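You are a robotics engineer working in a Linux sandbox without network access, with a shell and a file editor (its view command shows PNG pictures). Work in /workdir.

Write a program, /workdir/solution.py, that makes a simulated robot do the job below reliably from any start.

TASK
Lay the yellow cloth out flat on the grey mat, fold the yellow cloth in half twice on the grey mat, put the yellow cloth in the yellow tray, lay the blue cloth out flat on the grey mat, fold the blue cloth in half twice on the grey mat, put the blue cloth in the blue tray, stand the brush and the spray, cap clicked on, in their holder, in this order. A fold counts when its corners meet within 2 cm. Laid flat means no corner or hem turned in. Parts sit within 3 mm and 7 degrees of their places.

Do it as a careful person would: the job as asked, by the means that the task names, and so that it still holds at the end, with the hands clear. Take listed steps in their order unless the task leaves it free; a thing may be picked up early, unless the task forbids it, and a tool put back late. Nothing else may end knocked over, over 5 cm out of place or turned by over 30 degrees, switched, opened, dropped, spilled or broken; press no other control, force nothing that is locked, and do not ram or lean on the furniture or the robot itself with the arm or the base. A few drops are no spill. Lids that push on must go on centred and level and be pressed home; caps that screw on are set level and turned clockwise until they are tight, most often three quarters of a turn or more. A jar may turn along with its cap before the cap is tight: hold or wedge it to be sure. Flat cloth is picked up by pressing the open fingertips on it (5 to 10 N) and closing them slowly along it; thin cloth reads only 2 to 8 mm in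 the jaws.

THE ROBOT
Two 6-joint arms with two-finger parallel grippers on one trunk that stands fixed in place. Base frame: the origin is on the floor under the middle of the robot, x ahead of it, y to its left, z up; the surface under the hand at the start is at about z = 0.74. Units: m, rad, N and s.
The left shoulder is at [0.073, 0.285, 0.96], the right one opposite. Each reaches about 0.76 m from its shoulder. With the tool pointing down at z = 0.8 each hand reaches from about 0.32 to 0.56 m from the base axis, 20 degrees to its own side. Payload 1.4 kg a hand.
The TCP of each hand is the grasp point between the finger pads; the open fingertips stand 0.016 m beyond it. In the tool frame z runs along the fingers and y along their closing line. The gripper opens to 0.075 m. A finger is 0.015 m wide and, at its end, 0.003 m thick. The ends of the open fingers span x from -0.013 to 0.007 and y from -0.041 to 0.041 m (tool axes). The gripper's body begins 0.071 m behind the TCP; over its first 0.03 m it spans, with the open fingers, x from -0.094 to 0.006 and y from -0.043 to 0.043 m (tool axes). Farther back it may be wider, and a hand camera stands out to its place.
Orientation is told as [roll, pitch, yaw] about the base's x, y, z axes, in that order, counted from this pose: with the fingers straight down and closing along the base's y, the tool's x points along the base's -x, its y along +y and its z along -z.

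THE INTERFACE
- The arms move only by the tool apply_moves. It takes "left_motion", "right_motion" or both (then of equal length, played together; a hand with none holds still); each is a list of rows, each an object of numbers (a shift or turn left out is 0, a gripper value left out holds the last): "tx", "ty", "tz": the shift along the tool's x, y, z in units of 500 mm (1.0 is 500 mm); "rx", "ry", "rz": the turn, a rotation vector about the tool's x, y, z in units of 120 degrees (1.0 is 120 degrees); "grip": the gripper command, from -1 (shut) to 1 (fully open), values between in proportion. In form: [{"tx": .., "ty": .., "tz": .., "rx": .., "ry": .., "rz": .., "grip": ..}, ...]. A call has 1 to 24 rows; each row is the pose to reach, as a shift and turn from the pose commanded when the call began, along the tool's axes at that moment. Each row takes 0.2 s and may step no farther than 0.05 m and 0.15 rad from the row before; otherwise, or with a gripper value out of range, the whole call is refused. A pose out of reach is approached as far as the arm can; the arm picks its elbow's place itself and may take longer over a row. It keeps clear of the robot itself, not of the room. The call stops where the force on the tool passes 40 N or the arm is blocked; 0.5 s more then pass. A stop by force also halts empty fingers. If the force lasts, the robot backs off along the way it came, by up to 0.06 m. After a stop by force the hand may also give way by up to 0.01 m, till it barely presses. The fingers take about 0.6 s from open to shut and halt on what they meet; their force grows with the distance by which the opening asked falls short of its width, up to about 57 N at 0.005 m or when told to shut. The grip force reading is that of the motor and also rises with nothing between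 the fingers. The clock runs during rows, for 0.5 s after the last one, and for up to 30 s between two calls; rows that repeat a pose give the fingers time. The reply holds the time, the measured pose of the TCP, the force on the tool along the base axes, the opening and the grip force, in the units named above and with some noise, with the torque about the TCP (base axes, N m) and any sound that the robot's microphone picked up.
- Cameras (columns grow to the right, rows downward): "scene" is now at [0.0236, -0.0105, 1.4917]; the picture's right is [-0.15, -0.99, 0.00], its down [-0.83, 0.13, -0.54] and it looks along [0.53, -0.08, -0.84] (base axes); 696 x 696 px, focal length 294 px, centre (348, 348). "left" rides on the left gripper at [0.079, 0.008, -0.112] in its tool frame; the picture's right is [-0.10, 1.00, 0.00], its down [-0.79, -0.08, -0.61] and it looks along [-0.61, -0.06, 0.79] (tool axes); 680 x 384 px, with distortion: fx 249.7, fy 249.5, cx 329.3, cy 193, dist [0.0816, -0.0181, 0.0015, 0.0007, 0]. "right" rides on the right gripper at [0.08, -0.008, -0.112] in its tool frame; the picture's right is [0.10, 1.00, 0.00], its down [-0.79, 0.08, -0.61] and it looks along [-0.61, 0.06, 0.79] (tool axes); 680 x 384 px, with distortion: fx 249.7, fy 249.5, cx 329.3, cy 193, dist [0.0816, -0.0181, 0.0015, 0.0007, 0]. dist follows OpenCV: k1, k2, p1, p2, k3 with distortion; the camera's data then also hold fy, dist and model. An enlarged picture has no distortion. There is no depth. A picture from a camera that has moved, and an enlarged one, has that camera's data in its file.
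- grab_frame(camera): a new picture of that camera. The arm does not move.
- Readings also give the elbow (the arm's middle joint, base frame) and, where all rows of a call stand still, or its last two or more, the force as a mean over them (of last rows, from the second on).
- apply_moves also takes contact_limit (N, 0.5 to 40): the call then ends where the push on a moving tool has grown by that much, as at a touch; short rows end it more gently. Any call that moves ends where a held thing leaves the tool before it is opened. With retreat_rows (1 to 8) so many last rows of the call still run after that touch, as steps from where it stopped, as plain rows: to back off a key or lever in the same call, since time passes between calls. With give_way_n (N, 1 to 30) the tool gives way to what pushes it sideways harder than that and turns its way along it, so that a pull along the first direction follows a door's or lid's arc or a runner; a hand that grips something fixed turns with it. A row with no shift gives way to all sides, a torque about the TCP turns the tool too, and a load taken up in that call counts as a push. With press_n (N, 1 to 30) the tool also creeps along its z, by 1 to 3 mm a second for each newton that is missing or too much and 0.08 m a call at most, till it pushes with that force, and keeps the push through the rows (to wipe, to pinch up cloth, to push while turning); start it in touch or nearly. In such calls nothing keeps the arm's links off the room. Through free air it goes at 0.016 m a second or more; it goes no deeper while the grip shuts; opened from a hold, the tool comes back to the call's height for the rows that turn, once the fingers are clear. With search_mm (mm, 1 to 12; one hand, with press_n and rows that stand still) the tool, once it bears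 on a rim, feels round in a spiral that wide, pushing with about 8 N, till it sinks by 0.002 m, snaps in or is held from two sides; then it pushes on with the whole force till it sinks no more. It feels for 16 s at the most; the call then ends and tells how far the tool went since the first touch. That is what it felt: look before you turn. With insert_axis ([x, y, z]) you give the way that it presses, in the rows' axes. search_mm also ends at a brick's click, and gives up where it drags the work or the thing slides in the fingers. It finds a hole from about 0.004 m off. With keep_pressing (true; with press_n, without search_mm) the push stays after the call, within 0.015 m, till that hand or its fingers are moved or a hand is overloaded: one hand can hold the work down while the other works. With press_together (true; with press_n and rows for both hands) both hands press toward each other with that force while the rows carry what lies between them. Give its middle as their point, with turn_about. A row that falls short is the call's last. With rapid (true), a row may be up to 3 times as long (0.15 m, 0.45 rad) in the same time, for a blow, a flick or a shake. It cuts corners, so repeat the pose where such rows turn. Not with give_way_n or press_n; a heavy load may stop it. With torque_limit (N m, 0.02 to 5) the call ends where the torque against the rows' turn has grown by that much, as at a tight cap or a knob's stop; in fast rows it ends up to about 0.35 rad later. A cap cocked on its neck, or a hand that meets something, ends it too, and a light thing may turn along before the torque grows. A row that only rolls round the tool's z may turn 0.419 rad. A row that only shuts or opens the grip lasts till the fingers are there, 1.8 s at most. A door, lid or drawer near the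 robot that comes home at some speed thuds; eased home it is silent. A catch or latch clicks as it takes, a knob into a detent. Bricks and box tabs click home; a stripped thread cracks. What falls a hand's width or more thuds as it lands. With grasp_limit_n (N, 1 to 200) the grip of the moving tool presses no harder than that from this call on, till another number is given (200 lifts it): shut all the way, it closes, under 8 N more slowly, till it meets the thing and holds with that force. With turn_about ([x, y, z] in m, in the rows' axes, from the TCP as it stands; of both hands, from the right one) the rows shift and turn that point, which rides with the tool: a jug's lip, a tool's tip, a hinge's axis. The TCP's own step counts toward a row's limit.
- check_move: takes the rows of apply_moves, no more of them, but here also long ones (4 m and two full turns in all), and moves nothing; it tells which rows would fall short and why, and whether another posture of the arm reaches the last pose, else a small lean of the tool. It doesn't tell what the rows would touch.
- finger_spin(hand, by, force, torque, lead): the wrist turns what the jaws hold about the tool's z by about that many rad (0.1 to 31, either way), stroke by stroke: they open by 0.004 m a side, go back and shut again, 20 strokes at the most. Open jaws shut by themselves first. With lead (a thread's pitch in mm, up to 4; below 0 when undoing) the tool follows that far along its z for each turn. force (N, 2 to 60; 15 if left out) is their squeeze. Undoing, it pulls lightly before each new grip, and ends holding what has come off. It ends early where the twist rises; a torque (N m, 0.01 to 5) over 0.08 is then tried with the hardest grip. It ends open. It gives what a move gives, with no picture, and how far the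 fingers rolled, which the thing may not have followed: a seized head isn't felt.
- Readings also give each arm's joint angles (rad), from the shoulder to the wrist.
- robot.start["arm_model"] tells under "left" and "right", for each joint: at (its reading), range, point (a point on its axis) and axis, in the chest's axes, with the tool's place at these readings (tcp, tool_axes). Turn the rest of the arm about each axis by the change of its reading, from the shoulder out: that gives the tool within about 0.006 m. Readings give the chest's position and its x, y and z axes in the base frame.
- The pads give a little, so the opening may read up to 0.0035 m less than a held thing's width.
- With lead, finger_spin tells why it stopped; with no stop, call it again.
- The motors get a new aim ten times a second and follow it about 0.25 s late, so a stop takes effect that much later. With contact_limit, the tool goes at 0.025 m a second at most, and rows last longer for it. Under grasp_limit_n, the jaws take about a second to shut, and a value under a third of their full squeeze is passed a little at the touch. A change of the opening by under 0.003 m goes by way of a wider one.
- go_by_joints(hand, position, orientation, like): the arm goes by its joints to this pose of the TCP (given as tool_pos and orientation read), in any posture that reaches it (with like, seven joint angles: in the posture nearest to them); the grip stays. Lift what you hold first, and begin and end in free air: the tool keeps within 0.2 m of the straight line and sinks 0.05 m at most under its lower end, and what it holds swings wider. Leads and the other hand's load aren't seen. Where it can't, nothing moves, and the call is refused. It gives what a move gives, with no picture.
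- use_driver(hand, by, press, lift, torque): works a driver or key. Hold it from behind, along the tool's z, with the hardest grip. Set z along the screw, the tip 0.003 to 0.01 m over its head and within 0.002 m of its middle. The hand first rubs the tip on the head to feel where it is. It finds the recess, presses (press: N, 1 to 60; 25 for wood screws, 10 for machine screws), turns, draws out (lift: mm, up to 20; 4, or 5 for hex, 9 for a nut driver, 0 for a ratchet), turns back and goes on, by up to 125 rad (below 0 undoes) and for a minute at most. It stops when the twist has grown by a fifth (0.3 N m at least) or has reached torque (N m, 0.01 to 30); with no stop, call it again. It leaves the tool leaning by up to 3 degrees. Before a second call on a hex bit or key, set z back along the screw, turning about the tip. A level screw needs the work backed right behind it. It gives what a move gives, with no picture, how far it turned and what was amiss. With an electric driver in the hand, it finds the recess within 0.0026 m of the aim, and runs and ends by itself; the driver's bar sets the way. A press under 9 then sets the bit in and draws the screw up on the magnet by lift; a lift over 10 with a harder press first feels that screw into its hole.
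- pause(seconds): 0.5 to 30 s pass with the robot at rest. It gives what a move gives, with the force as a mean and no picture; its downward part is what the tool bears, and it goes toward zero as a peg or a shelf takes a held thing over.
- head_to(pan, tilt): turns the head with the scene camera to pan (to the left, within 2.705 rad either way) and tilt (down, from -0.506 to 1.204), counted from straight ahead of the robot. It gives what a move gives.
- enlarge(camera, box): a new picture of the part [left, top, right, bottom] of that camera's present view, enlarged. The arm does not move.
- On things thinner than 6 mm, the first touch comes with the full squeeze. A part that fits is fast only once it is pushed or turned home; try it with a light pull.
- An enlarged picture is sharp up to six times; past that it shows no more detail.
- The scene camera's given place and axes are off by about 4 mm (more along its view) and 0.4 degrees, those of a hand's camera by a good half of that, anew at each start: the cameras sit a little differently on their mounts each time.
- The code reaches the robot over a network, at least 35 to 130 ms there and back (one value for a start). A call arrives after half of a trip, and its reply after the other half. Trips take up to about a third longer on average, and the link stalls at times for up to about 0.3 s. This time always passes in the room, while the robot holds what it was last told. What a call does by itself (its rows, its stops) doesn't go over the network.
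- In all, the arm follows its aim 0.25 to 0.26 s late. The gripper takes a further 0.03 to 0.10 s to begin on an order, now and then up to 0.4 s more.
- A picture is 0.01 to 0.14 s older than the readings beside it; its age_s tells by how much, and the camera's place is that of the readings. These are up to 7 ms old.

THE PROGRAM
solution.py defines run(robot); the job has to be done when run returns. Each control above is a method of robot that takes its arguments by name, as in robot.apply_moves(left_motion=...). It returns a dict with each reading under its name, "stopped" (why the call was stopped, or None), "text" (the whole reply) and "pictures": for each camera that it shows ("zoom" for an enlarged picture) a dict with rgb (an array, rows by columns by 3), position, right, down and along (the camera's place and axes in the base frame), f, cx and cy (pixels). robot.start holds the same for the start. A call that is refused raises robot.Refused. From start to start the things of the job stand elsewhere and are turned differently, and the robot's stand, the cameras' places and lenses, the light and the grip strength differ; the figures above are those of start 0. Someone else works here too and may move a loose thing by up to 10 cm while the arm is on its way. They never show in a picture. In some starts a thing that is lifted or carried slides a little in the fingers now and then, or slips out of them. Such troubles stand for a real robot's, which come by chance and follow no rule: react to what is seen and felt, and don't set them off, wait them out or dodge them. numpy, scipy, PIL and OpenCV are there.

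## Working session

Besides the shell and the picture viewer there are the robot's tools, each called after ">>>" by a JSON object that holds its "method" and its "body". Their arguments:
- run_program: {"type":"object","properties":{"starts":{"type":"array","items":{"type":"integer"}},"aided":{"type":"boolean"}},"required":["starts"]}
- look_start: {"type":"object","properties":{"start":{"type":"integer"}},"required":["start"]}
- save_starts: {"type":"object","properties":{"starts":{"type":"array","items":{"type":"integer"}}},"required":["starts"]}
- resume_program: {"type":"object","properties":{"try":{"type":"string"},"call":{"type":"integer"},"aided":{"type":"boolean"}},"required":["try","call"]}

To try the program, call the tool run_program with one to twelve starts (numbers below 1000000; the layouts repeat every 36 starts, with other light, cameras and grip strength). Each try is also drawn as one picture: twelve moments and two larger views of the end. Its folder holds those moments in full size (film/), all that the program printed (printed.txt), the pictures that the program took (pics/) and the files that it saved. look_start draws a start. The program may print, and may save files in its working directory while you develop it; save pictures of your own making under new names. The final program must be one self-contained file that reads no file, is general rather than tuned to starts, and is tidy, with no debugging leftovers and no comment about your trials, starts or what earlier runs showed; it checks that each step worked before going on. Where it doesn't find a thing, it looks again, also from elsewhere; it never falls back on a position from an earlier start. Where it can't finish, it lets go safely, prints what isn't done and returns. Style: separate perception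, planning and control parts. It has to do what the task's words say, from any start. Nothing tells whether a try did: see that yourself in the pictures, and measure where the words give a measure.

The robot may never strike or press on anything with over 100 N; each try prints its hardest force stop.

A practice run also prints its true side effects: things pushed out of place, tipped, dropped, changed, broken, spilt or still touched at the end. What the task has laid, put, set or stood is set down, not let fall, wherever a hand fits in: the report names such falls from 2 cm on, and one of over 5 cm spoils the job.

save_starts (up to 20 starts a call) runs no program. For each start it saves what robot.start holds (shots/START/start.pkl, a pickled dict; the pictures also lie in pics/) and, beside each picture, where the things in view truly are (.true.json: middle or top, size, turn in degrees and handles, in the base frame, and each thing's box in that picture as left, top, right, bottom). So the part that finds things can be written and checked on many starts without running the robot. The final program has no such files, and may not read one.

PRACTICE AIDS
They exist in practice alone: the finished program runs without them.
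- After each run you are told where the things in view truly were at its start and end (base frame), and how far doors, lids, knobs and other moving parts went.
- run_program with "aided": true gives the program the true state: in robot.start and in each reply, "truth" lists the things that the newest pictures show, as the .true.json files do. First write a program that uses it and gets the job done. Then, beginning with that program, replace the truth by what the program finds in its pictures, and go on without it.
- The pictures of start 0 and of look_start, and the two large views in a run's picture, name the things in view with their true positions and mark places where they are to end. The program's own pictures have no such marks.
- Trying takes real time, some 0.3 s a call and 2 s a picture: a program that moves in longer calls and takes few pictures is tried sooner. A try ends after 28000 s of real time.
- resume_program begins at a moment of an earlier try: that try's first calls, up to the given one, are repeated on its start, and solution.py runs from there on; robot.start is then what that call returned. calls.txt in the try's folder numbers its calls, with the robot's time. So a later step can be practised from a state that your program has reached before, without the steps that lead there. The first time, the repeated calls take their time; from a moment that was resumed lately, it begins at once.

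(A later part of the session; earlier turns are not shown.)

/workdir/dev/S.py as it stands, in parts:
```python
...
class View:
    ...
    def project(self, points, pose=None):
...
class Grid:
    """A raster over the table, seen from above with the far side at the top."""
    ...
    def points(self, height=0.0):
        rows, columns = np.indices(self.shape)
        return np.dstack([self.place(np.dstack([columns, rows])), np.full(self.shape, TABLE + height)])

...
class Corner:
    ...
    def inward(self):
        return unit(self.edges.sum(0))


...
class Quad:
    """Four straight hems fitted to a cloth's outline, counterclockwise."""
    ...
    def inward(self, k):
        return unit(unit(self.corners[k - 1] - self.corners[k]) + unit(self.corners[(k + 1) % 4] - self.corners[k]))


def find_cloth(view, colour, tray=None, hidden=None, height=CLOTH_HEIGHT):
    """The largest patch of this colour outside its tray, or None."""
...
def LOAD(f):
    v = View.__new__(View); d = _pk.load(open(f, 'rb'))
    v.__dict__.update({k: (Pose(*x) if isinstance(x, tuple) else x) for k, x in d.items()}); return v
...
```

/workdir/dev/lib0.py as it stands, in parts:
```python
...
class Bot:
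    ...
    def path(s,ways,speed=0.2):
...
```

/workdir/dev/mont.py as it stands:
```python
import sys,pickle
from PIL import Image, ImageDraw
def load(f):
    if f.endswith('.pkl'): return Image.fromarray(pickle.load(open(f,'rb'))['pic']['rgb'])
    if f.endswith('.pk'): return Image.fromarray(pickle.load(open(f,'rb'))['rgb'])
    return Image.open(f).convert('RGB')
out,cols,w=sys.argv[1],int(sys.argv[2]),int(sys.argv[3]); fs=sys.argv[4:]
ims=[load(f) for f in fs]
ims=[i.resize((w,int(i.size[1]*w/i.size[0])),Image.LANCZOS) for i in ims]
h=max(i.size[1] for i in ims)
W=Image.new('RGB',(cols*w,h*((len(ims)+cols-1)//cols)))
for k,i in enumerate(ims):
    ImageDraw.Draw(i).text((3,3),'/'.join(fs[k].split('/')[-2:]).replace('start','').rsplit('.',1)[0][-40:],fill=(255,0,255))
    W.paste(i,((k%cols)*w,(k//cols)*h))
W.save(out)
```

View /tmp/heaps.jpg

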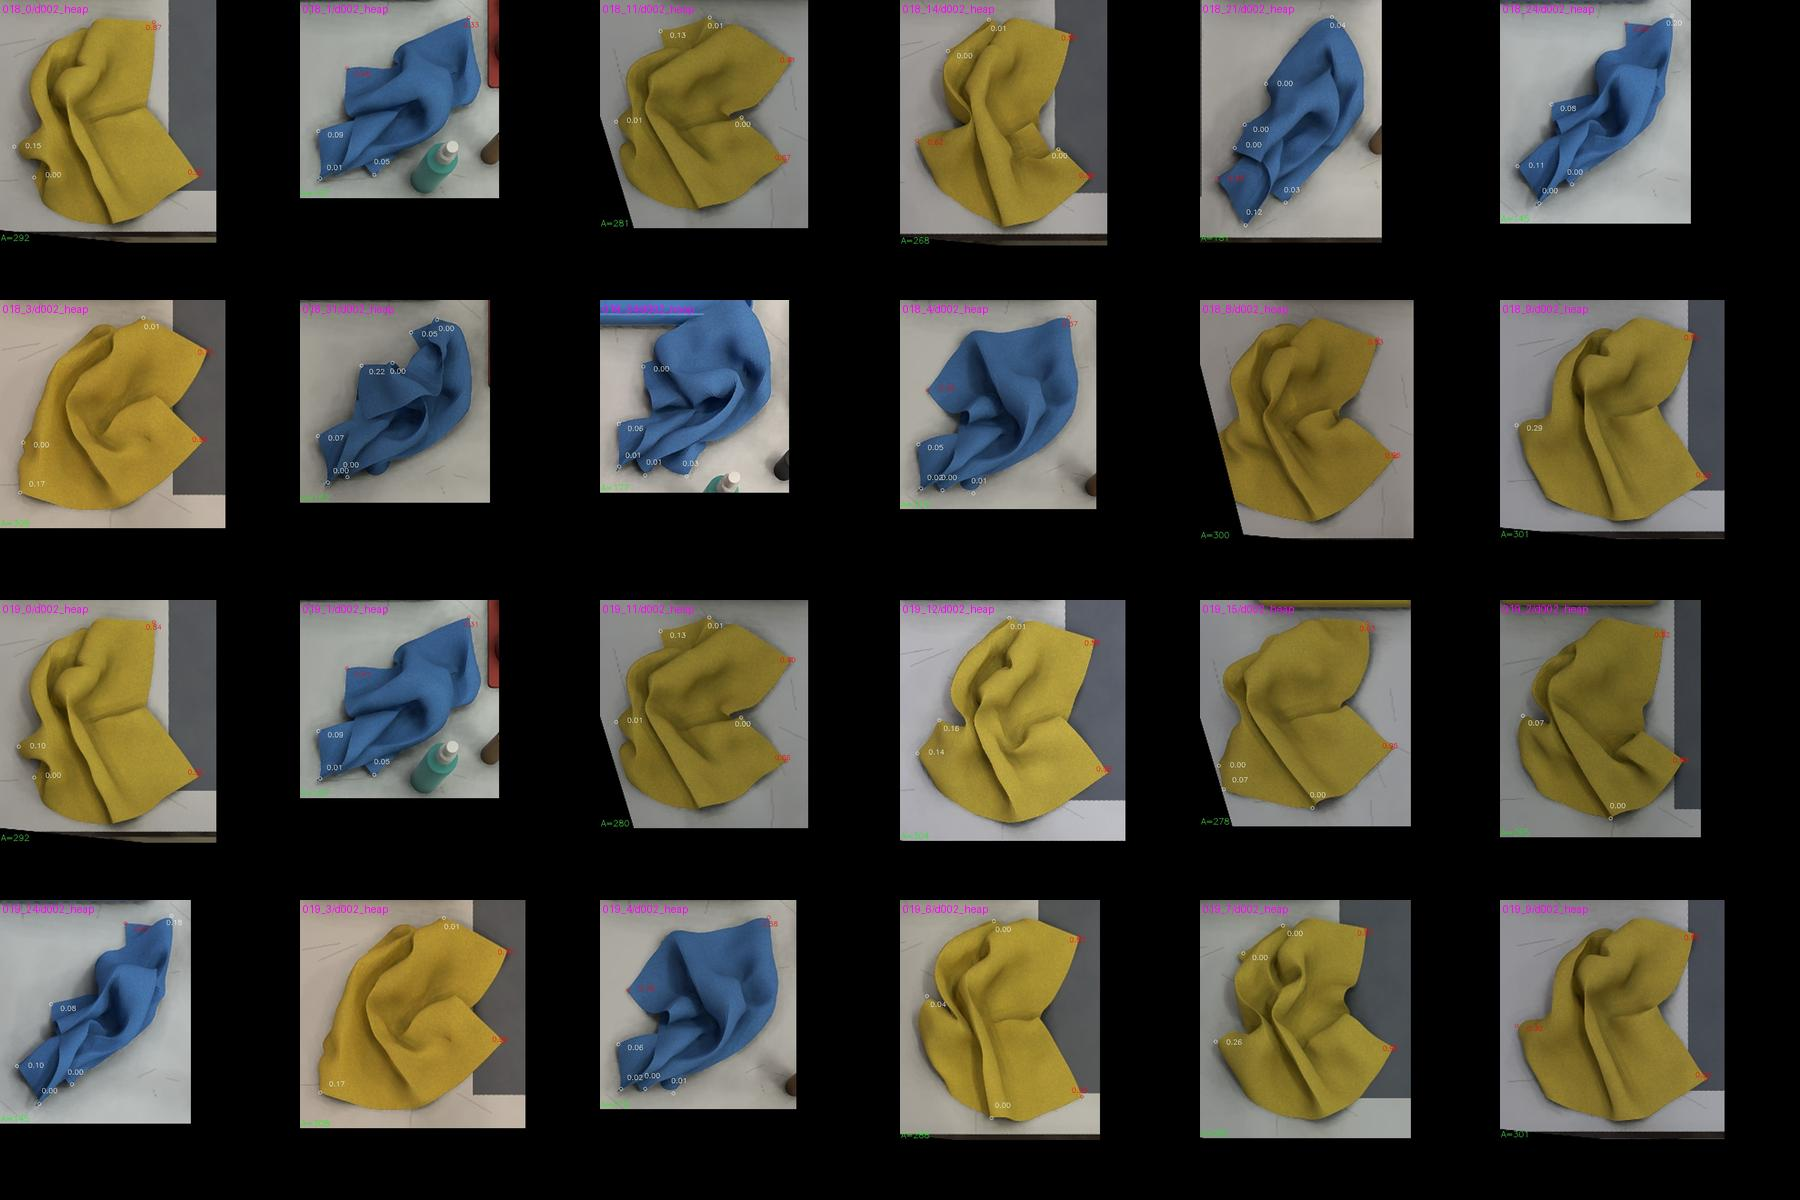

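```bash
cd /workdir && ls runs/01[67]_*/*remedy* ; grep -h -E "^(RES|dragged|laid)" runs/019_*/log.txt | cut -c1-170 | head -70
```

```text
runs/017_start12/d013_strip_remedy_across_l.jpg
runs/017_start14/d012_strip_remedy_across_l.jpg
runs/017_start14/d015_strip_remedy_inboard_l.jpg
runs/017_start15/d008_strip_remedy_across_l.jpg
runs/017_start15/d011_strip_remedy_bumps_r.jpg
runs/017_start15/d014_strip_remedy_inboard_l.jpg
runs/017_start2/d012_strip_remedy_bumps_r.jpg
runs/017_start2/d015_strip_remedy_slide_l.jpg
runs/017_start2/d018_strip_remedy_across_r.jpg
runs/017_start2/d021_strip_remedy_inboard_l.jpg
runs/017_start32/d008_strip_remedy_across_r.jpg
runs/017_start32/d015_strip_remedy_inboard_l.jpg
runs/017_start7/d009_strip_remedy_slide_l.jpg
runs/017_start7/d012_strip_remedy_inboard_l.jpg
runs/017_start7/d019_strip_remedy_across_r.jpg
runs/017_start7/d026_strip_remedy_bumps_l.jpg
runs/017_start7/d029_strip_remedy_across_l.jpg
runs/017_start7/d032_strip_remedy_slide_l.jpg
runs/017_start7/d035_strip_remedy_inboard_r.jpg
runs/017_start7/d042_strip_remedy_inboard_r.jpg
runs/017_start7/d045_strip_remedy_slide_r.jpg
dragged area 614 len [253. 234. 249. 260.] cgap [ 6. 15.  1. 10.] hgap [8. 2. 3. 3.] [([0.601, 0.061], np.float32(0.95)), ([0.38, 0.163], np.float32(0.25)), ([0.268, -0.0
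laid area 469 len [254. 198. 253. 176.] cgap [8. 6. 9. 0.] hgap [7. 6. 2. 1.] [([0.494, 0.14], np.float32(0.94)), ([0.324, 0.129], np.float32(0.06)), ([0.321, -0.126], np
RES yellow tail 0.016 sweep 0.028 top 0.024 way -1 area 614 469 before 10/0.0 6/1.0 1/1.0 15/0.0 after 8/0.0 6/0.6 0/1.0 9/0.6 hem 7 w [1.4, 1.8]
laid area 485 len [247. 195. 262. 190.] cgap [5. 7. 8. 2.] hgap [6. 2. 3. 3.] [([0.558, 0.121], np.float32(0.89)), ([0.371, 0.108], np.float32(0.78)), ([0.375, -0.141], n
RES yellow tail 0.021 sweep 0.018 top 0.035 way 1 area 469 485 before 0/1.0 9/0.6 8/0.0 6/0.6 after 2/0.9 8/0.5 5/0.9 7/0.8 hem 5 w [1.7, 1.8]
laid area 519 len [253. 225. 257. 187.] cgap [1. 7. 4. 2.] hgap [2. 3. 2. 2.] [([0.486, 0.161], np.float32(0.92)), ([0.306, 0.124], np.float32(0.72)), ([0.314, -0.128], n
RES yellow tail 0.021 sweep 0.028 top 0.029 way -1 area 485 519 before 5/0.9 7/0.8 2/0.9 8/0.5 after 1/0.8 7/0.9 2/1.0 4/0.9 hem 2 w [1.6, 1.9]
laid area 556 len [254. 202. 254. 240.] cgap [4. 4. 7. 8.] hgap [2. 2. 7. 2.] [([0.555, 0.118], np.float32(0.6)), ([0.311, 0.075], np.float32(0.75)), ([0.371, -0.173], np
RES yellow tail 0.011 sweep 0.018 top 0.019 way 1 area 519 556 before 2/1.0 4/0.9 1/0.8 7/0.9 after 8/0.0 7/0.5 4/0.8 4/1.0 hem 6 w [2.3, 2.1]
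laid area 571 len [258. 226. 252. 222.] cgap [4. 2. 7. 2.] hgap [17.  6.  4.  7.] [([0.541, 0.14], np.float32(0.92)), ([0.301, 0.106], np.float32(0.06)), ([0.316, -0.124]
RES yellow tail 0.016 sweep 0.018 top 0.024 way -1 area 556 571 before 4/0.8 4/1.0 8/0.0 7/0.5 after 4/0.0 2/1.0 2/0.9 7/0.9 hem 16 w [2.3, 2.0]
dragged area 596 len [243. 225. 258. 261.] cgap [ 1.  5. 18. 12.] hgap [ 2.  2. 14.  1.] [([0.392, 0.221], np.float32(0.66)), ([0.196, 0.065], np.float32(0.9)), ([0.356, 
laid area 574 len [251. 203. 258. 266.] cgap [ 1.  7. 21. 10.] hgap [ 3.  7. 23.  1.] [([0.551, 0.215], np.float32(0.9)), ([0.296, 0.188], np.float32(0.94)), ([0.337, -0.
RES blue tail 0.011 sweep 0.028 top 0.019 way 1 area 596 574 before 12/0.8 18/0.0 1/1.0 5/0.4 after 10/1.0 21/0.0 1/1.0 7/0.0 hem 23 w [1.4, 2.4]
laid area 615 len [236. 250. 254. 256.] cgap [9. 4. 4. 1.] hgap [6. 5. 6. 2.] [([0.554, 0.194], np.float32(0.9)), ([0.304, 0.212], np.float32(0.94)), ([0.298, -0.04], np.
RES blue tail 0.011 sweep 0.018 top 0.019 way -1 area 574 615 before 1/1.0 7/0.0 10/1.0 21/0.0 after 1/1.0 9/0.7 4/1.0 4/1.0 hem 6 w [1.9, 2.3]
laid area 532 len [173. 253. 246. 266.] cgap [13.  2.  3.  4.] hgap [1. 3. 5. 3.] [([0.533, 0.154], np.float32(0.94)), ([0.298, 0.213], np.float32(0.73)), ([0.465, -0.088
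RES blue tail 0.011 sweep 0.028 top 0.019 way -1 area 615 532 before 1/1.0 9/0.7 4/1.0 4/1.0 after 4/1.0 13/0.0 3/1.0 2/1.0 hem 5 w [2.0, 3.0]
laid area 562 len [227. 254. 216. 252.] cgap [ 1.  5. 11.  3.] hgap [ 3. 16.  3.  2.] [([0.564, 0.192], np.float32(0.47)), ([0.336, 0.248], np.float32(0.94)), ([0.307, -0
RES blue tail 0.021 sweep 0.018 top 0.029 way 1 area 532 562 before 3/1.0 2/1.0 4/1.0 13/0.0 after 11/0.0 5/1.0 3/1.0 1/0.8 hem 16 w [1.2, 2.7]
laid area 549 len [260. 237. 255. 196.] cgap [ 1. 11.  4.  5.] hgap [ 3. 11.  3.  5.] [([0.495, 0.235], np.float32(0.74)), ([0.302, 0.213], np.float32(0.43)), ([0.306, -0
RES blue tail 0.011 sweep 0.028 top 0.019 way -1 area 562 549 before 3/1.0 1/0.8 11/0.0 5/1.0 after 1/0.8 11/0.9 5/0.9 4/0.7 hem 10 w [2.3, 2.2]
dragged area 611 len [256. 246. 242. 251.] cgap [ 2. 18.  0. 16.] hgap [9. 3. 2. 2.] [([0.296, 0.025], np.float32(0.94)), ([0.603, 0.197], np.float32(0.91))] [#58 t=64.4 
laid area 580 len [253. 246. 251. 219.] cgap [11.  1. 13.  1.] hgap [4. 4. 2. 9.] [([0.532, 0.24], np.float32(0.95)), ([0.312, -0.035], np.float32(0.91))] [#82 t=92.9 rea
RES yellow tail 0.011 sweep 0.028 top 0.019 way -1 area 611 580 before 16/0.0 2/1.0 0/1.0 18/0.0 after 11/0.0 1/1.0 1/1.0 13/0.0 hem 8 w [1.6, 1.8]
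dragged area 290 len [189. 247. 189. 247.] cgap [ 11.  29.  12. 113.] hgap [23. 24. 82. 82.] [([0.48, -0.053], np.float32(0.25)), ([0.492, 0.005], np.float32(0.37))] [#10
dragged area 290 len [187. 250. 187. 250.] cgap [ 12.  32.   9. 111.] hgap [26. 26. 82. 82.] [([0.56, 0.254], np.float32(0.09)), ([0.489, 0.044], np.float32(0.18)), ([0.6
laid area 444 len [262. 114. 240. 260.] cgap [15. 16.  0. 16.] hgap [ 7. 10. 22.  8.] [([0.315, 0.197], np.float32(0.92)), ([0.514, -0.017], np.float32(0.4)), ([0.562, 0.
RES yellow tail 0.021 sweep 0.018 top 0.029 way 1 area 290 444 before 9/0.4 32/0.0 111/0.0 12/0.0 after 16/0.0 0/0.0 15/0.0 16/0.0 hem 21 w [1.8, 1.8]
laid area 536 len [254. 244. 183. 259.] cgap [23.  3.  0.  2.] hgap [11.  3.  5.  9.] [([0.545, 0.174], np.float32(0.78)), ([0.367, 0.188], np.float32(0.38)), ([0.545, -0
RES yellow tail 0.016 sweep 0.028 top 0.03 way -1 area 444 536 before 15/0.0 16/0.0 16/0.0 0/0.0 after 2/0.9 23/0.0 0/0.9 3/0.8 hem 11 w [2.1, 1.8]
laid area 581 len [237. 245. 230. 255.] cgap [14.  1.  3.  4.] hgap [3. 1. 8. 3.] [([0.558, 0.203], np.float32(0.64)), ([0.331, 0.234], np.float32(0.95)), ([0.534, -0.051
RES yellow tail 0.016 sweep 0.028 top 0.03 way 1 area 536 581 before 0/0.9 3/0.8 2/0.9 23/0.0 after 3/0.8 1/1.0 4/1.0 14/0.0 hem 7 w [2.0, 1.6]
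dragged area 618 len [258. 248. 239. 254.] cgap [ 1.  8.  0. 15.] hgap [2. 4. 4. 2.] [([0.31, 0.003], np.float32(0.95)), ([0.528, -0.121], np.float32(0.41)), ([0.646, 0.0
laid area 590 len [255. 255. 228. 238.] cgap [ 7.  7.  1. 10.] hgap [ 5.  3.  9. 10.] [([0.553, 0.168], np.float32(0.93)), ([0.321, 0.163], np.float32(0.2)), ([0.308, 0.1
RES yellow tail 0.016 sweep 0.018 top 0.03 way -1 area 618 590 before 15/0.0 1/1.0 0/0.9 8/0.5 after 10/0.3 7/0.6 1/1.0 7/0.6 hem 10 w [1.6, 0.0]
laid area 533 len [238. 254. 192. 250.] cgap [10. 12.  5. 10.] hgap [6. 3. 3. 5.] [([0.375, 0.175], np.float32(0.1)), ([0.337, -0.073], np.float32(0.6)), ([0.566, -0.079]
RES yellow tail 0.016 sweep 0.018 top 0.03 way 1 area 590 533 before 1/1.0 7/0.6 10/0.3 7/0.6 after 5/1.0 12/1.0 10/0.0 10/0.6 hem 6 w [1.9, 1.9]
laid area 581 len [254. 232. 240. 240.] cgap [ 4. 10.  0.  1.] hgap [ 6.  6.  1. 11.] [([0.547, 0.165], np.float32(0.87)), ([0.312, 0.144], np.float32(0.73)), ([0.328, -0
RES yellow tail 0.016 sweep 0.018 top 0.024 way 1 area 533 581 before 5/1.0 12/1.0 10/0.0 10/0.6 after 1/0.9 0/0.9 4/0.8 10/0.6 hem 10 w [2.0, 2.1]
laid area 614 len [251. 245. 253. 246.] cgap [14.  2.  1.  1.] hgap [11.  6.  1.  1.] [([0.556, 0.163], np.float32(0.78)), ([0.324, 0.16], np.float32(0.32)), ([0.31, -0.0
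RES yellow tail 0.021 sweep 0.018 top 0.035 way -1 area 581 614 before 4/0.8 10/0.6 1/0.9 0/0.9 after 14/0.0 2/0.8 1/0.8 1/1.0 hem 11 w [1.7, 1.6]
dragged area 484 len [246. 259. 154. 247.] cgap [17. 14.  1.  1.] hgap [2. 4. 3. 3.] [([0.592, 0.246], np.float32(0.87)), ([0.448, 0.303], np.float32(0.92)), ([0.571, -0.
laid area 386 len [228. 249. 228. 249.] cgap [ 18.  33. 117.   3.] hgap [25. 90. 90.  4.] [([0.501, 0.3], np.float32(0.91)), ([0.593, 0.022], np.float32(0.41))] [#86 t=10
RES yellow tail 0.021 sweep 0.028 top 0.035 way 1 area 484 386 before 1/1.0 14/0.6 1/1.0 17/0.0 after 3/1.0 33/0.0 33/0.0 3/1.0 hem 90 w [1.8, 2.0]
dragged area 448 len [243. 236. 263. 137.] cgap [ 7. 17. 19.  2.] hgap [12.  7. 15.  2.] [([0.46, 0.316], np.float32(0.05)), ([0.324, 0.286], np.float32(0.17)), ([0.585, 
dragged area 422 len [249. 239. 249. 125.] cgap [15. 20. 16.  7.] hgap [10.  7. 27.  8.] [([0.35, 0.2], np.float32(0.16)), ([0.573, 0.115], np.float32(0.07))] [#126 t=152
dragged area 492 len [246. 248. 244. 170.] cgap [10. 16.  5.  0.] hgap [11.  4.  7.  3.] [([0.462, 0.264], np.float32(0.46)), ([0.345, 0.138], np.float32(0.1)), ([0.677, 
laid area 429 len [184. 200. 244. 210.] cgap [ 5. 14. 12. 12.] hgap [ 9. 13.  3. 10.] [([0.553, 0.259], np.float32(0.63)), ([0.339, 0.22], np.float32(0.12)), ([0.345, 0.0
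RES yellow tail 0.016 sweep 0.018 top 0.024 way -1 area 492 429 before 0/0.5 10/0.0 5/0.9 16/0.0 after 5/0.0 14/0.5 12/0.0 12/0.0 hem 12 w [2.0, 1.6]
laid area 432 len [143. 206. 264. 247.] cgap [ 8.  8. 11. 22.] hgap [ 7.  3.  9. 23.] [([0.345, 0.24], np.float32(0.64)), ([0.35, 0.018], np.float32(0.08)), ([0.519, -0.0
RES yellow tail 0.016 sweep 0.028 top 0.03 way -1 area 429 432 before 12/0.0 5/0.0 12/0.0 14/0.5 after 22/0.0 8/0.0 11/0.0 8/0.6 hem 23 w [1.7, 2.3]
dragged area 582 len [253. 243. 235. 255.] cgap [ 6. 50.  2. 15.] hgap [35. 35.  7.  2.] [([0.694, 0.093], np.float32(0.86)), ([0.352, 0.055], np.float32(0.94))] [#56 t=6
laid area 522 len [200. 248. 223. 251.] cgap [ 4. 16.  0. 16.] hgap [7. 3. 3. 2.] [([0.642, 0.192], np.float32(0.93)), ([0.418, -0.045], np.float32(0.12))] [#80 t=94.7 re
RES yellow tail 0.021 sweep 0.028 top 0.029 way -1 area 582 522 before 15/0.0 6/1.0 2/1.0 50/0.0 after 16/0.0 4/0.9 0/1.0 16/0.0 hem 7 w [1.9, 1.7]
dragged area 390 len [256. 200. 151. 206.] cgap [22. 21.  3.  7.] hgap [14.  9.  4. 15.] [([0.52, 0.165], np.float32(0.06)), ([0.351, 0.128], np.float32(0.93)), ([0.605, 
dragged area 584 len [244. 218. 251. 264.] cgap [ 7. 15.  1.  9.] hgap [20.  4.  5.  2.] [([0.439, 0.219], np.float32(0.88)), ([0.384, -0.025], np.float32(0.94)), ([0.581
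laid area 631 len [256. 257. 248. 247.] cgap [ 4.  2. 12.  0.] hgap [2. 5. 5. 4.] [([0.61, 0.218], np.float32(0.91)), ([0.362, 0.215], np.float32(0.9)), ([0.363, -0.039],
RES yellow tail 0.011 sweep 0.018 top 0.025 way -1 area 584 631 before 9/0.9 7/1.0 1/1.0 15/0.0 after 4/0.9 2/1.0 0/0.9 12/0.4 hem 5 w [1.9, 1.9]
laid area 604 len [239. 251. 242. 256.] cgap [3. 6. 5. 4.] hgap [2. 2. 5. 3.] [([0.612, 0.206], np.float32(0.91)), ([0.372, 0.214], np.float32(0.91)), ([0.367, -0.039], n
RES yellow tail 0.016 sweep 0.018 top 0.024 way 1 area 631 604 before 0/0.9 12/0.4 4/0.9 2/1.0 after 5/0.9 6/0.7 4/1.0 3/1.0 hem 4 w None
laid area 548 len [257. 239. 253. 197.] cgap [5. 5. 5. 2.] hgap [3. 6. 2. 1.] [([0.562, 0.243], np.float32(0.93)), ([0.369, 0.22], np.float32(0.16)), ([0.359, -0.034], np
RES yellow tail 0.011 sweep 0.018 top 0.019 way -1 area 604 548 before 4/1.0 3/1.0 5/0.9 6/0.7 after 5/0.3 5/1.0 2/1.0 5/0.9 hem 5 w [1.7, 1.7]
laid area 523 len [256. 182. 258. 235.] cgap [ 4.  5.  9. 12.] hgap [ 4.  2. 12.  6.] [([0.617, 0.195], np.float32(0.57)), ([0.389, 0.188], np.float32(0.89)), ([0.405, -0
RES yellow tail 0.021 sweep 0.028 top 0.029 way 1 area 548 523 before 2/1.0 5/0.9 5/0.3 5/1.0 after 12/0.9 9/0.0 4/0.9 5/1.0 hem 12 w [2.0, 2.7]
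laid area 555 len [262. 255. 257. 183.] cgap [ 2. 12.  6.  4.] hgap [5. 6. 2. 1.] [([0.551, 0.25], np.float32(0.9)), ([0.364, 0.213], np.float32(0.81)), ([0.351, -0.037],
RES yellow tail 0.021 sweep 0.018 top 0.035 way -1 area 523 555 before 4/0.9 5/1.0 12/0.9 9/0.0 after 2/0.9 12/1.0 4/0.9 6/0.9 hem 6 w [2.2, 1.7]
dragged area 595 len [243. 236. 256. 258.] cgap [ 0.  8. 31. 26.] hgap [ 2. 23. 22. 14.] [([0.31, -0.024], np.float32(0.62)), ([0.48, -0.207], np.float32(0.08))] [#58 t=6
laid area 532 len [257. 227. 254. 197.] cgap [ 1. 16.  2. 13.] hgap [ 2. 12.  4.  6.] [([0.6, 0.113], np.float32(0.06)), ([0.417, 0.112], np.float32(0.84)), ([0.412, -0.1
RES blue tail 0.011 sweep 0.028 top 0.019 way -1 area 595 532 before 0/0.7 8/0.0 26/0.0 31/0.0 after 1/1.0 16/0.0 13/0.0 2/1.0 hem 11 w [1.9, 2.0]
```

```bash
cd /workdir && python3 dev/mont.py /tmp/m.jpg 1 2000 runs/017_*/*remedy_across* && python3 - <<'E'
import sys; sys.path.insert(0,'/workdir/dev')
from S import *
import glob
ims=[]
for f in ['runs/019_start0/d004_dragged.pk','runs/019_start11/d004_dragged.pk','runs/019_start12/d004_dragged.pk','runs/019_start3/d004_dragged.pk','runs/018_start8/d004_dragged.pk','runs/018_start9/d004_dragged.pk']:
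    try: v=LOAD(f)
    except Exception as e: print(f,e); continue
    cl=find_cloth(v,'yellow'); q=Quad(cl)
    k=[k for k in range(4) if 0.011<q.corner_gaps[k]<0.02]
    for kk in k[:1]:
        g=Grid(q.corners[kk]+0.025*q.inward(kk),0.035,0.0002); px=v.project(g.points(0.002)).astype(np.float32)
        im=cv2.remap(v.rgb,px[...,0],px[...,1],cv2.INTER_CUBIC).astype(np.float32); m=np.percentile(im.max(-1),98); ims.append(np.clip((im/m)**1.8*250,0,255).astype(np.uint8))
cv2.imwrite('/tmp/m2.png',np.hstack(ims)[...,::-1])
E
```

```text
runs/018_start8/d004_dragged.pk [Errno 2] No such file or directory: 'runs/018_start8/d004_dragged.pk'
runs/018_start9/d004_dragged.pk [Errno 2] No such file or directory: 'runs/018_start9/d004_dragged.pk'
```

View /tmp/m.jpg

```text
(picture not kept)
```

View /tmp/m2.png

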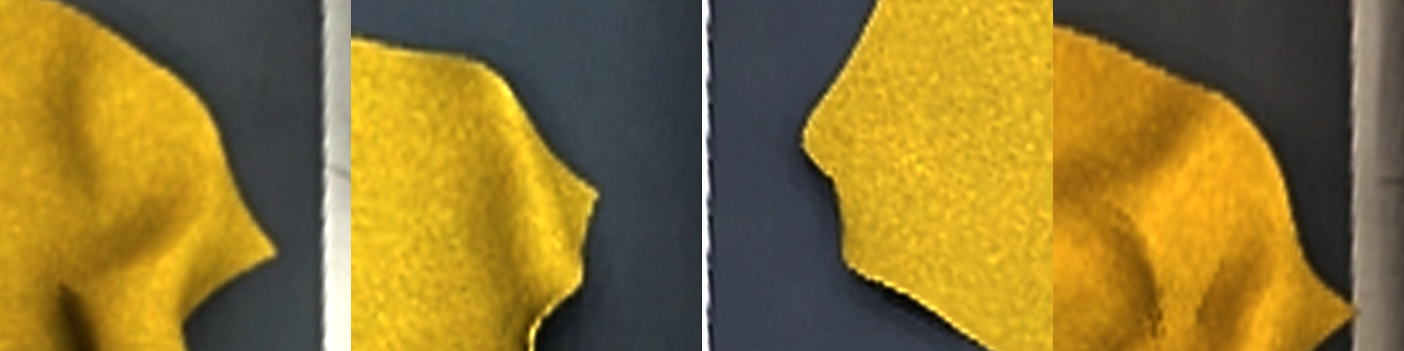

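```bash
cd /workdir && python3 - <<'E'
import glob,os
fs=[]
for s in (0,2,6,12,14,15,32,7):
    for r in ('015','016','017','018','019'):
        f=sorted(glob.glob(f'runs/{r}_start{s}/d*dragged*.pk'))
        if f: fs.append(f[0])
print(len(fs)); os.system('python3 dev/mont.py /tmp/m.jpg 7 280 '+' '.join(fs))
E
```

```text
28
```

View /tmp/m.jpg

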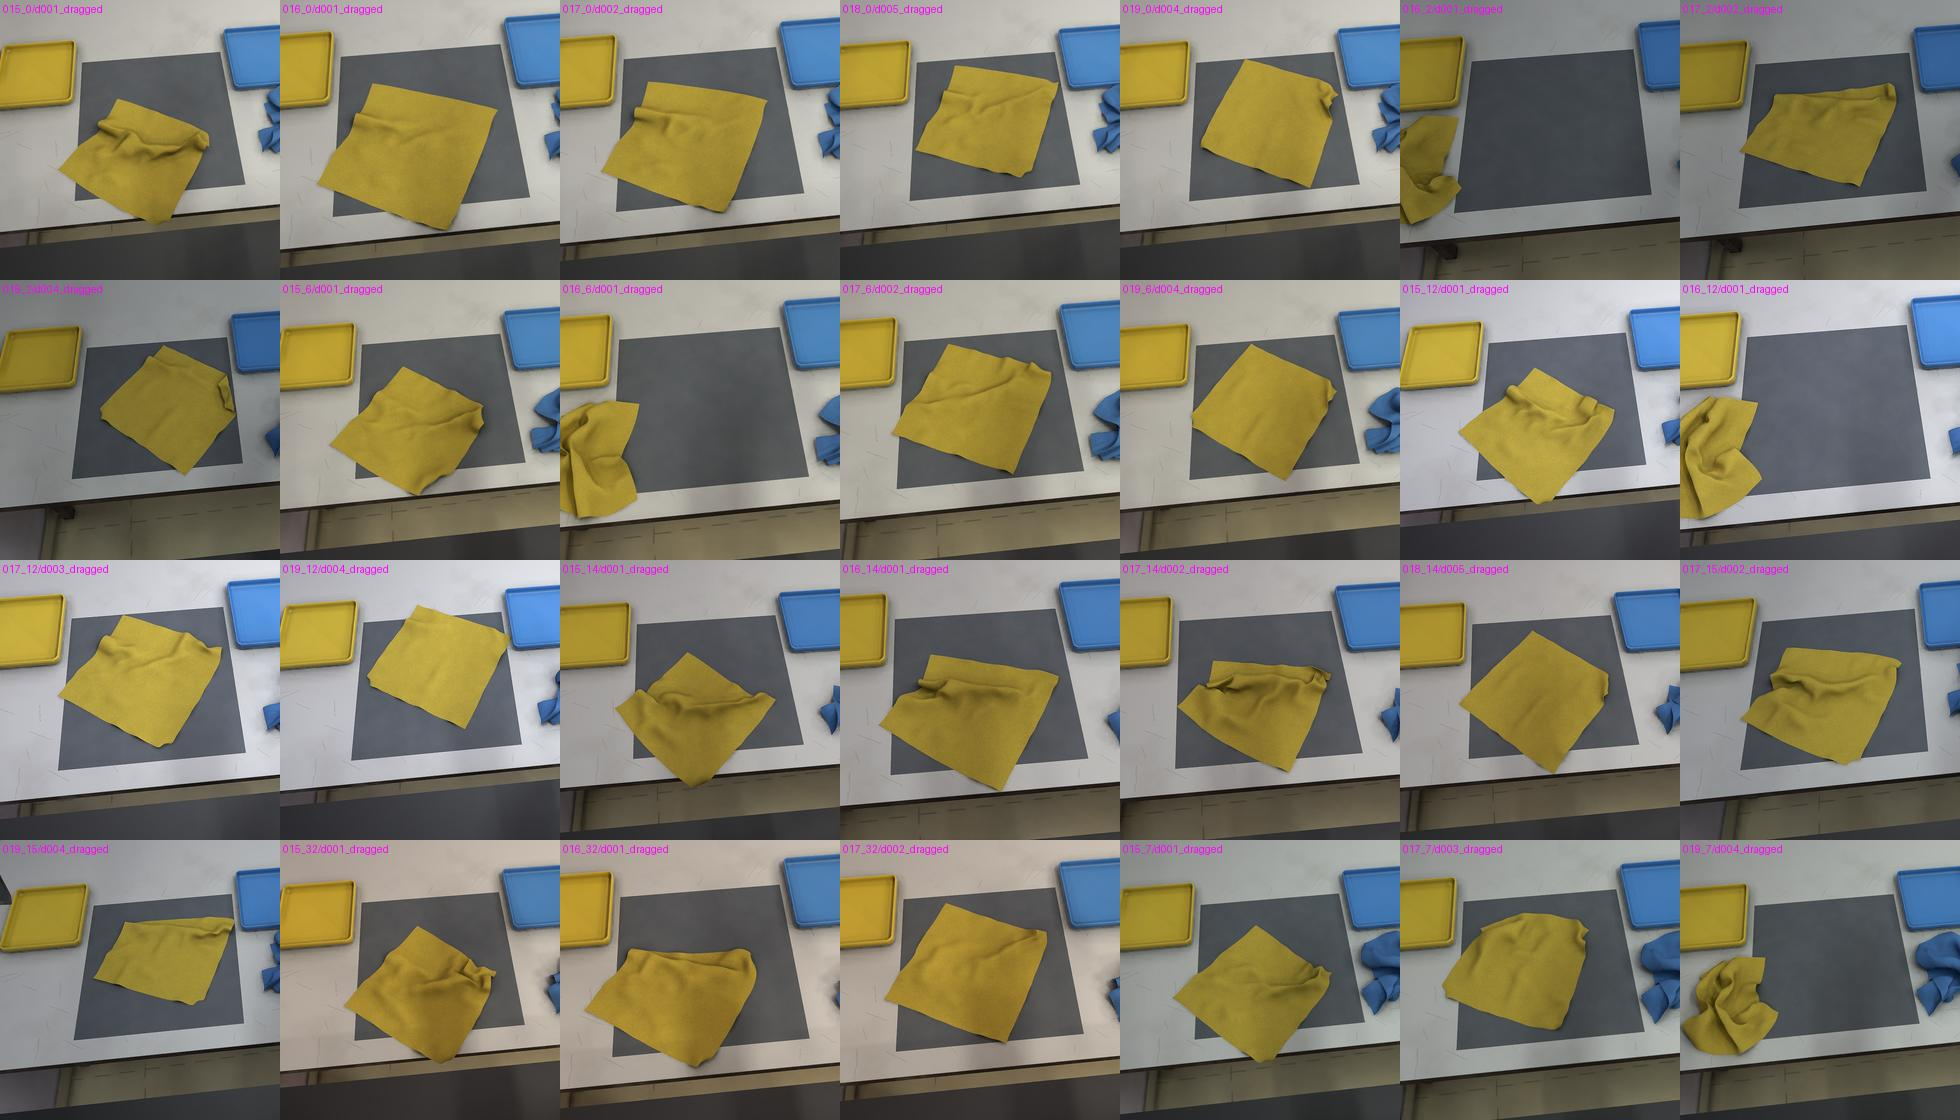

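```bash
cd /workdir && ls runs/018_start0 runs/018_start14 | tr '\n' ' '; ls runs/01[5-8]_*/*air* | wc -l; grep -h -E "^RES" runs/018_*/log.txt | cut -c1-170 | head -50; sed -n 30,69p dev/e7.py
```

```text
runs/018_start0: calls.txt d001_heap.pk d002_heap.jpg d003_items.pk d004_strip_drag_l.jpg d005_dragged.pk d006_dragged.jpg d007_plan.jpg d008_strip_hangF_l.jpg d009_strip_hangF_r.jpg d010_laid.pk d011_laid.jpg d012_plan.jpg d013_strip_hangF_l.jpg d014_strip_hangF_r.jpg d015_laid.pk d016_laid.jpg d017_plan.jpg d018_strip_hangC_l.jpg d019_strip_hangC_r.jpg d020_laid.pk d021_laid.jpg d022_plan.jpg d023_strip_hangC_l.jpg d024_strip_hangC_r.jpg d025_laid.pk d026_laid.jpg d027_plan.jpg d028_strip_hangB_l.jpg d029_strip_hangB_r.jpg d030_laid.pk d031_laid.jpg film film.png log.txt pics printed.txt solution.py texts.txt  runs/018_start14: calls.txt d001_heap.pk d002_heap.jpg d003_items.pk d004_strip_drag_l.jpg d005_dragged.pk d006_dragged.jpg d007_plan.jpg d008_strip_hangF_l.jpg d009_strip_hangF_r.jpg d010_laid.pk d011_laid.jpg d012_plan.jpg d013_strip_hangD_l.jpg d014_strip_hangD_r.jpg d015_laid.pk d016_laid.jpg d017_plan.jpg d018_strip_hangF_l.jpg d019_strip_hangF_r.jpg d020_laid.pk d021_laid.jpg d022_plan.jpg d023_strip_hangC_l.jpg d024_strip_hangC_r.jpg d025_laid.pk d026_laid.jpg d027_plan.jpg d028_strip_hangC_l.jpg d029_strip_hangC_r.jpg d030_laid.pk d031_laid.jpg d032_plan.jpg d033_strip_hangB_l.jpg d034_strip_hangB_r.jpg d035_laid.pk d036_laid.jpg film film.png log.txt pics printed.txt solution.py texts.txt 0
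RES yellow F shake 1 way 1 area 588 588 before [3, 5, 2, 16] after [2, 14, 3, 19] hem 9 w [2.3, 2.2]
RES yellow F shake 0 way -1 area 588 610 before [3, 19, 2, 14] after [12, 10, 6, 9] hem 7 w [1.7, 1.8]
RES yellow C shake 1 way 1 area 610 632 before [6, 9, 12, 10] after [1, 6, 8, 9] hem 3 w [2.3, 2.2]
RES yellow C shake 1 way 1 area 632 538 before [1, 6, 8, 9] after [5, 4, 8, 9] hem 7 w [2.2, 1.9]
RES yellow B shake 1 way 1 area 538 474 before [5, 4, 8, 9] after [18, 16, 8, 14] hem 11 w [2.4, 1.8]
RES blue C shake 1 way 1 area 577 520 before [15, 22, 0, 5] after [5, 6, 1, 5] hem 4 w [1.6, 1.7]
RES blue C shake 1 way -1 area 520 586 before [1, 5, 5, 6] after [2, 5, 4, 3] hem 2 w [1.7, 1.6]
RES blue B shake 1 way 1 area 586 611 before [4, 3, 2, 5] after [29, 13, 5, 13] hem 17 w [2.1, 2.0]
RES blue F shake 1 way -1 area 611 593 before [5, 13, 29, 13] after [18, 15, 27, 9] hem 14 w [1.9, 1.8]
RES blue D shake 1 way 1 area 593 495 before [27, 9, 18, 15] after [18, 2, 7, 13] hem 7 w [2.0, 2.0]
RES yellow F shake 1 way -1 area 608 620 before [16, 1, 1, 21] after [18, 5, 1, 14] hem 8 w [2.1, 1.6]
RES yellow C shake 0 way -1 area 620 483 before [18, 5, 1, 14] after [21, 1, 0, 13] hem 22 w [1.8, 1.8]
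RES yellow C shake 0 way -1 area 483 377 before [21, 1, 0, 13] after [3, 13, 2, 11] hem 10 w [1.9, 1.9]
RES yellow F shake 1 way 1 area 377 612 before [2, 11, 3, 13] after [16, 6, 17, 7] hem 12 w [2.3, 1.8]
RES yellow C shake 0 way 1 area 612 623 before [16, 6, 17, 7] after [6, 2, 15, 6] hem 2 w [1.7, 2.0]
RES yellow D shake 1 way 1 area 623 469 before [6, 2, 15, 6] after [4, 6, 15, 7] hem 5 w [2.1, 2.3]
RES yellow F shake 1 way -1 area 609 613 before [5, 3, 1, 23] after [10, 7, 1, 11] hem 5 w [1.7, 1.8]
RES yellow D shake 1 way -1 area 613 591 before [1, 10, 11, 7] after [2, 7, 10, 6] hem 9 w [1.6, 1.8]
RES yellow F shake 1 way -1 area 591 353 before [2, 7, 10, 6] after [124, 7, 23, 37] hem 87 w [0.0, 1.6]
RES yellow C shake 0 way -1 area 353 393 before [7, 37, 124, 23] after [9, 105, 4, 20] hem 81 w [1.8, 1.7]
RES yellow C shake 0 way 1 area 393 457 before [9, 4, 105, 20] after [6, 4, 6, 17] hem 8 w [1.6, 1.5]
RES yellow B shake 1 way 1 area 457 411 before [6, 4, 6, 17] after [11, 3, 10, 19] hem 17 w [2.4, 2.2]
RES blue B shake 1 way -1 area 242 194 before [20, 8, 21, 8] after [9, 29, 31, 8] hem 46 w [1.8, 2.1]
RES blue F shake 0 way 1 area 194 506 before [31, 29, 29, 31] after [25, 7, 15, 16] hem 16 w [1.6, 2.5]
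RES blue E shake 1 way -1 area 506 554 before [15, 16, 25, 7] after [14, 3, 10, 11] hem 14 w [1.9, 1.8]
RES blue B shake 1 way -1 area 554 596 before [14, 3, 10, 11] after [15, 2, 9, 23] hem 12 w [1.9, 1.4]
RES blue E shake 0 way -1 area 596 564 before [15, 2, 9, 23] after [18, 8, 8, 20] hem 16 w [2.4, 2.4]
RES blue F shake 1 way -1 area 564 270 before [18, 8, 8, 20] after [7, 11, 9, 43] hem 19 w [2.4, 0.0]
RES blue C shake 0 way -1 area 426 580 before [11, 10, 20, 15] after [6, 1, 24, 1] hem 14 w [2.1, 2.1]
RES blue D shake 1 way -1 area 580 514 before [6, 1, 24, 1] after [13, 12, 18, 4] hem 13 w [2.3, 1.8]
RES blue E shake 0 way -1 area 514 530 before [13, 12, 18, 4] after [7, 1, 19, 1] hem 29 w [2.2, 1.8]
RES blue F shake 0 way 1 area 530 592 before [19, 1, 7, 1] after [18, 1, 19, 7] hem 15 w [2.0, 1.3]
RES blue D shake 0 way -1 area 592 568 before [19, 7, 18, 1] after [32, 8, 9, 5] hem 23 w [2.1, 1.9]
RES blue B shake 0 way 1 area 568 590 before [9, 5, 32, 8] after [14, 9, 20, 10] hem 15 w [1.6, 1.8]
RES yellow E shake 0 way -1 area 599 543 before [6, 4, 11, 18] after [6, 1, 1, 13] hem 7 w [2.3, 1.9]
RES yellow D shake 1 way 1 area 543 404 before [1, 13, 6, 1] after [7, 21, 33, 31] hem 24 w [0.0, 2.7]
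RES yellow B shake 1 way 1 area 404 495 before [7, 21, 33, 31] after [4, 22, 29, 8] hem 20 w [2.8, 2.9]
RES blue B shake 0 way -1 area 332 418 before [28, 18, 12, 10] after [45, 9, 8, 6] hem 22 w [2.0, 2.6]
RES blue C shake 1 way 1 area 418 540 before [8, 6, 45, 9] after [2, 10, 7, 18] hem 7 w [1.6, 2.2]
RES blue D shake 1 way -1 area 519 595 before [10, 9, 11, 15] after [23, 4, 4, 8] hem 21 w [6.9, 1.8]
RES blue C shake 1 way -1 area 595 504 before [23, 4, 4, 8] after [5, 1, 7, 5] hem 14 w [1.6, 1.9]
RES blue D shake 1 way -1 area 504 468 before [5, 1, 7, 5] after [1, 7, 7, 4] hem 4 w [2.3, 1.9]
RES blue F shake 0 way 1 area 468 505 before [7, 4, 1, 7] after [4, 5, 12, 6] hem 10 w [1.9, 1.8]
RES blue E shake 1 way -1 area 584 702 before [26, 0, 15, 0] after [58, 21, 218, 26] hem 156 w [2.1, 2.3]
RES blue D shake 1 way -1 area 702 596 before [58, 21, 218, 26] after [3, 3, 3, 3] hem 46 w [2.0, 1.9]
RES blue B shake 1 way -1 area 596 432 before [1, 3, 3, 1] after [4, 0, 11, 7] hem 10 w [2.1, 1.7]
RES blue B shake 0 way 1 area 432 571 before [11, 7, 4, 0] after [1, 11, 5, 8] hem 10 w [1.9, 1.8]
RES blue E shake 1 way 1 area 571 625 before [1, 11, 5, 8] after [5, 1, 15, 6] hem 14 w [1.6, 1.8]
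RES blue E shake 0 way 1 area 625 592 before [5, 1, 15, 6] after [7, 1, 17, 5] hem 17 w [2.2, 1.8]
RES blue D shake 1 way -1 area 598 520 before [13, 1, 28, 9] after [3, 4, 4, 5] hem 7 w [2.0, 1.8]
            opts.append((norm(dest-0.17*u-mat.middle)*6-out@u*1.0-K.quality*0.5-0.2*(2.2-K.angle),K,dest))
    for _,K,dest in sorted(opts,key=lambda t:t[0])[:60]:
        for h in sorted(HANDS,key=lambda h:-SIDE[h]*K.place[1])[:1]:
            if norm(dest-x.m.arms[h].base[:2])>0.62: continue
            p=plan_drag(room,h,cl,K,[dest],0.05)
            if p and room.way_in({h:p.pinches[h].pose(0.04)}) is not None: return p
def go(robot):
    x=X(robot); m,c,mat,room=x.m,x.c,x.mat,x.room; rng=x.rng; no=int(_os.getcwd().split('start')[-1]); col='blue' if no in BLUE else 'yellow'
    x.keep=('closed','sweep','spread','up'); trays={}
    for cc,sg in (('yellow',1),('blue',-1)):
        v=c.scene(mat.place([[-0.24,0.08*sg],[0.25,0.47*sg]])); trays[cc]=find_tray(v,cc); room.things[cc]=rim_balls(trays[cc])
        if cc==col: cl=find_cloth(v,cc,trays[cc]); SAVE('heap',v); SAVE('heap',DRAW(cl))
    tray=trays[col]; c.whole('scene'); v=c.scene(mat.place([[-0.22,-0.25],[0.22,-0.62]]),0.0,0.1); SAVE('items',v)
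    for n in ('screen spray','dust brush','spray cap'):
        if n in m.truth: t=m.truth[n]; room.things[n]=column_balls(t['centre'],t['size'][0]/2,t['size'][2])
    room.things['holder']=np.vstack([column_balls(mat.place([dx,-0.43]),0.022,0.025) for dx in (-0.03,0,0.03)])
    cy=np.clip(0,mat.middle[1]-0.025,mat.middle[1]+0.025); targets=[np.array([mat.middle[0]+dx,cy]) for dx in (-0.01,-0.025,-0.04,0.01,0.025)]
    q=None
    for k in range(9):
        if m.reply['time_s']>235: break
        name=rng.choice(list(STY)); shake=int(rng.random()<0.5); plans=[]; t0=_time.time()
        if norm(cl.middle-mat.middle)<0.17:
            for nm in (name,'B'):
                for sc,a,b,L in pairs(cl,q):
                    p=plan_hang(room,cl,a,b,targets,L,STY[nm][0])
                    if p: plans.append((p[0]-4*sc,p[1],a,b,L))
                if plans: name=nm; break
        DBG('plan time',round(_time.time()-t0,1))
        if not plans:
            p=pull(x,cl,HANDS)
            if not p: DBG('no plan'); break
            x.carry(p,'drag',sweep=0,press=5); cl,q=x.look(col,tray,'dragged'); continue
        _,p,a,b,L=min(plans,key=lambda p:p[0]); DBG('pair',a.place,b.place,round(a.quality,2),round(b.quality,2),round(L,3))
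        def gaps(q,pl,pr):
            i,j=(int(np.linalg.norm(q.corners-pp,axis=1).argmin()) for pp in (pl,pr)); return (q.corner_gaps[[i,j,(2*i-j)%4,(2*j-i)%4]]*1e3).round().astype(int).tolist()
        before=gaps(q,p.pinches['left'].place,p.pinches['right'].place); a0=cl.area
        SAVE('plan',DRAW(cl,[pp.place+sg*pp.opening/2*left_of(along(pp.yaw)) for pp in p.pinches.values() for sg in (-1,1)]))
        x.carry(p,'hang'+name,speed=0.18,sweep=STY[name][1],press=6,shake=shake); cl,q=x.look(col,tray,'laid')
        DBG('RES',col,name,'shake',shake,'way',int(p.onward[0]),'area',round(a0*1e4),round(cl.area*1e4),'before',before,'after',gaps(q,p.spread['left'].place,p.spread['right'].place),'hem',int(q.hem_gaps.max()*1e3),'w',x.widths)
BLUE=(1,4,21,24,31,34)ls: cannot access 'runs/01[5-8]_*/*air*': No such file or directory
```

```bash
cd /workdir && python3 dev/mont.py /tmp/m.jpg 1 1800 runs/017_*/*remedy_inboard*; ls runs/017_*/*remedy_inboard*
```

```text
runs/017_start14/d015_strip_remedy_inboard_l.jpg
runs/017_start15/d014_strip_remedy_inboard_l.jpg
runs/017_start2/d021_strip_remedy_inboard_l.jpg
runs/017_start32/d015_strip_remedy_inboard_l.jpg
runs/017_start7/d012_strip_remedy_inboard_l.jpg
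runs/017_start7/d035_strip_remedy_inboard_r.jpg
runs/017_start7/d042_strip_remedy_inboard_r.jpg
```

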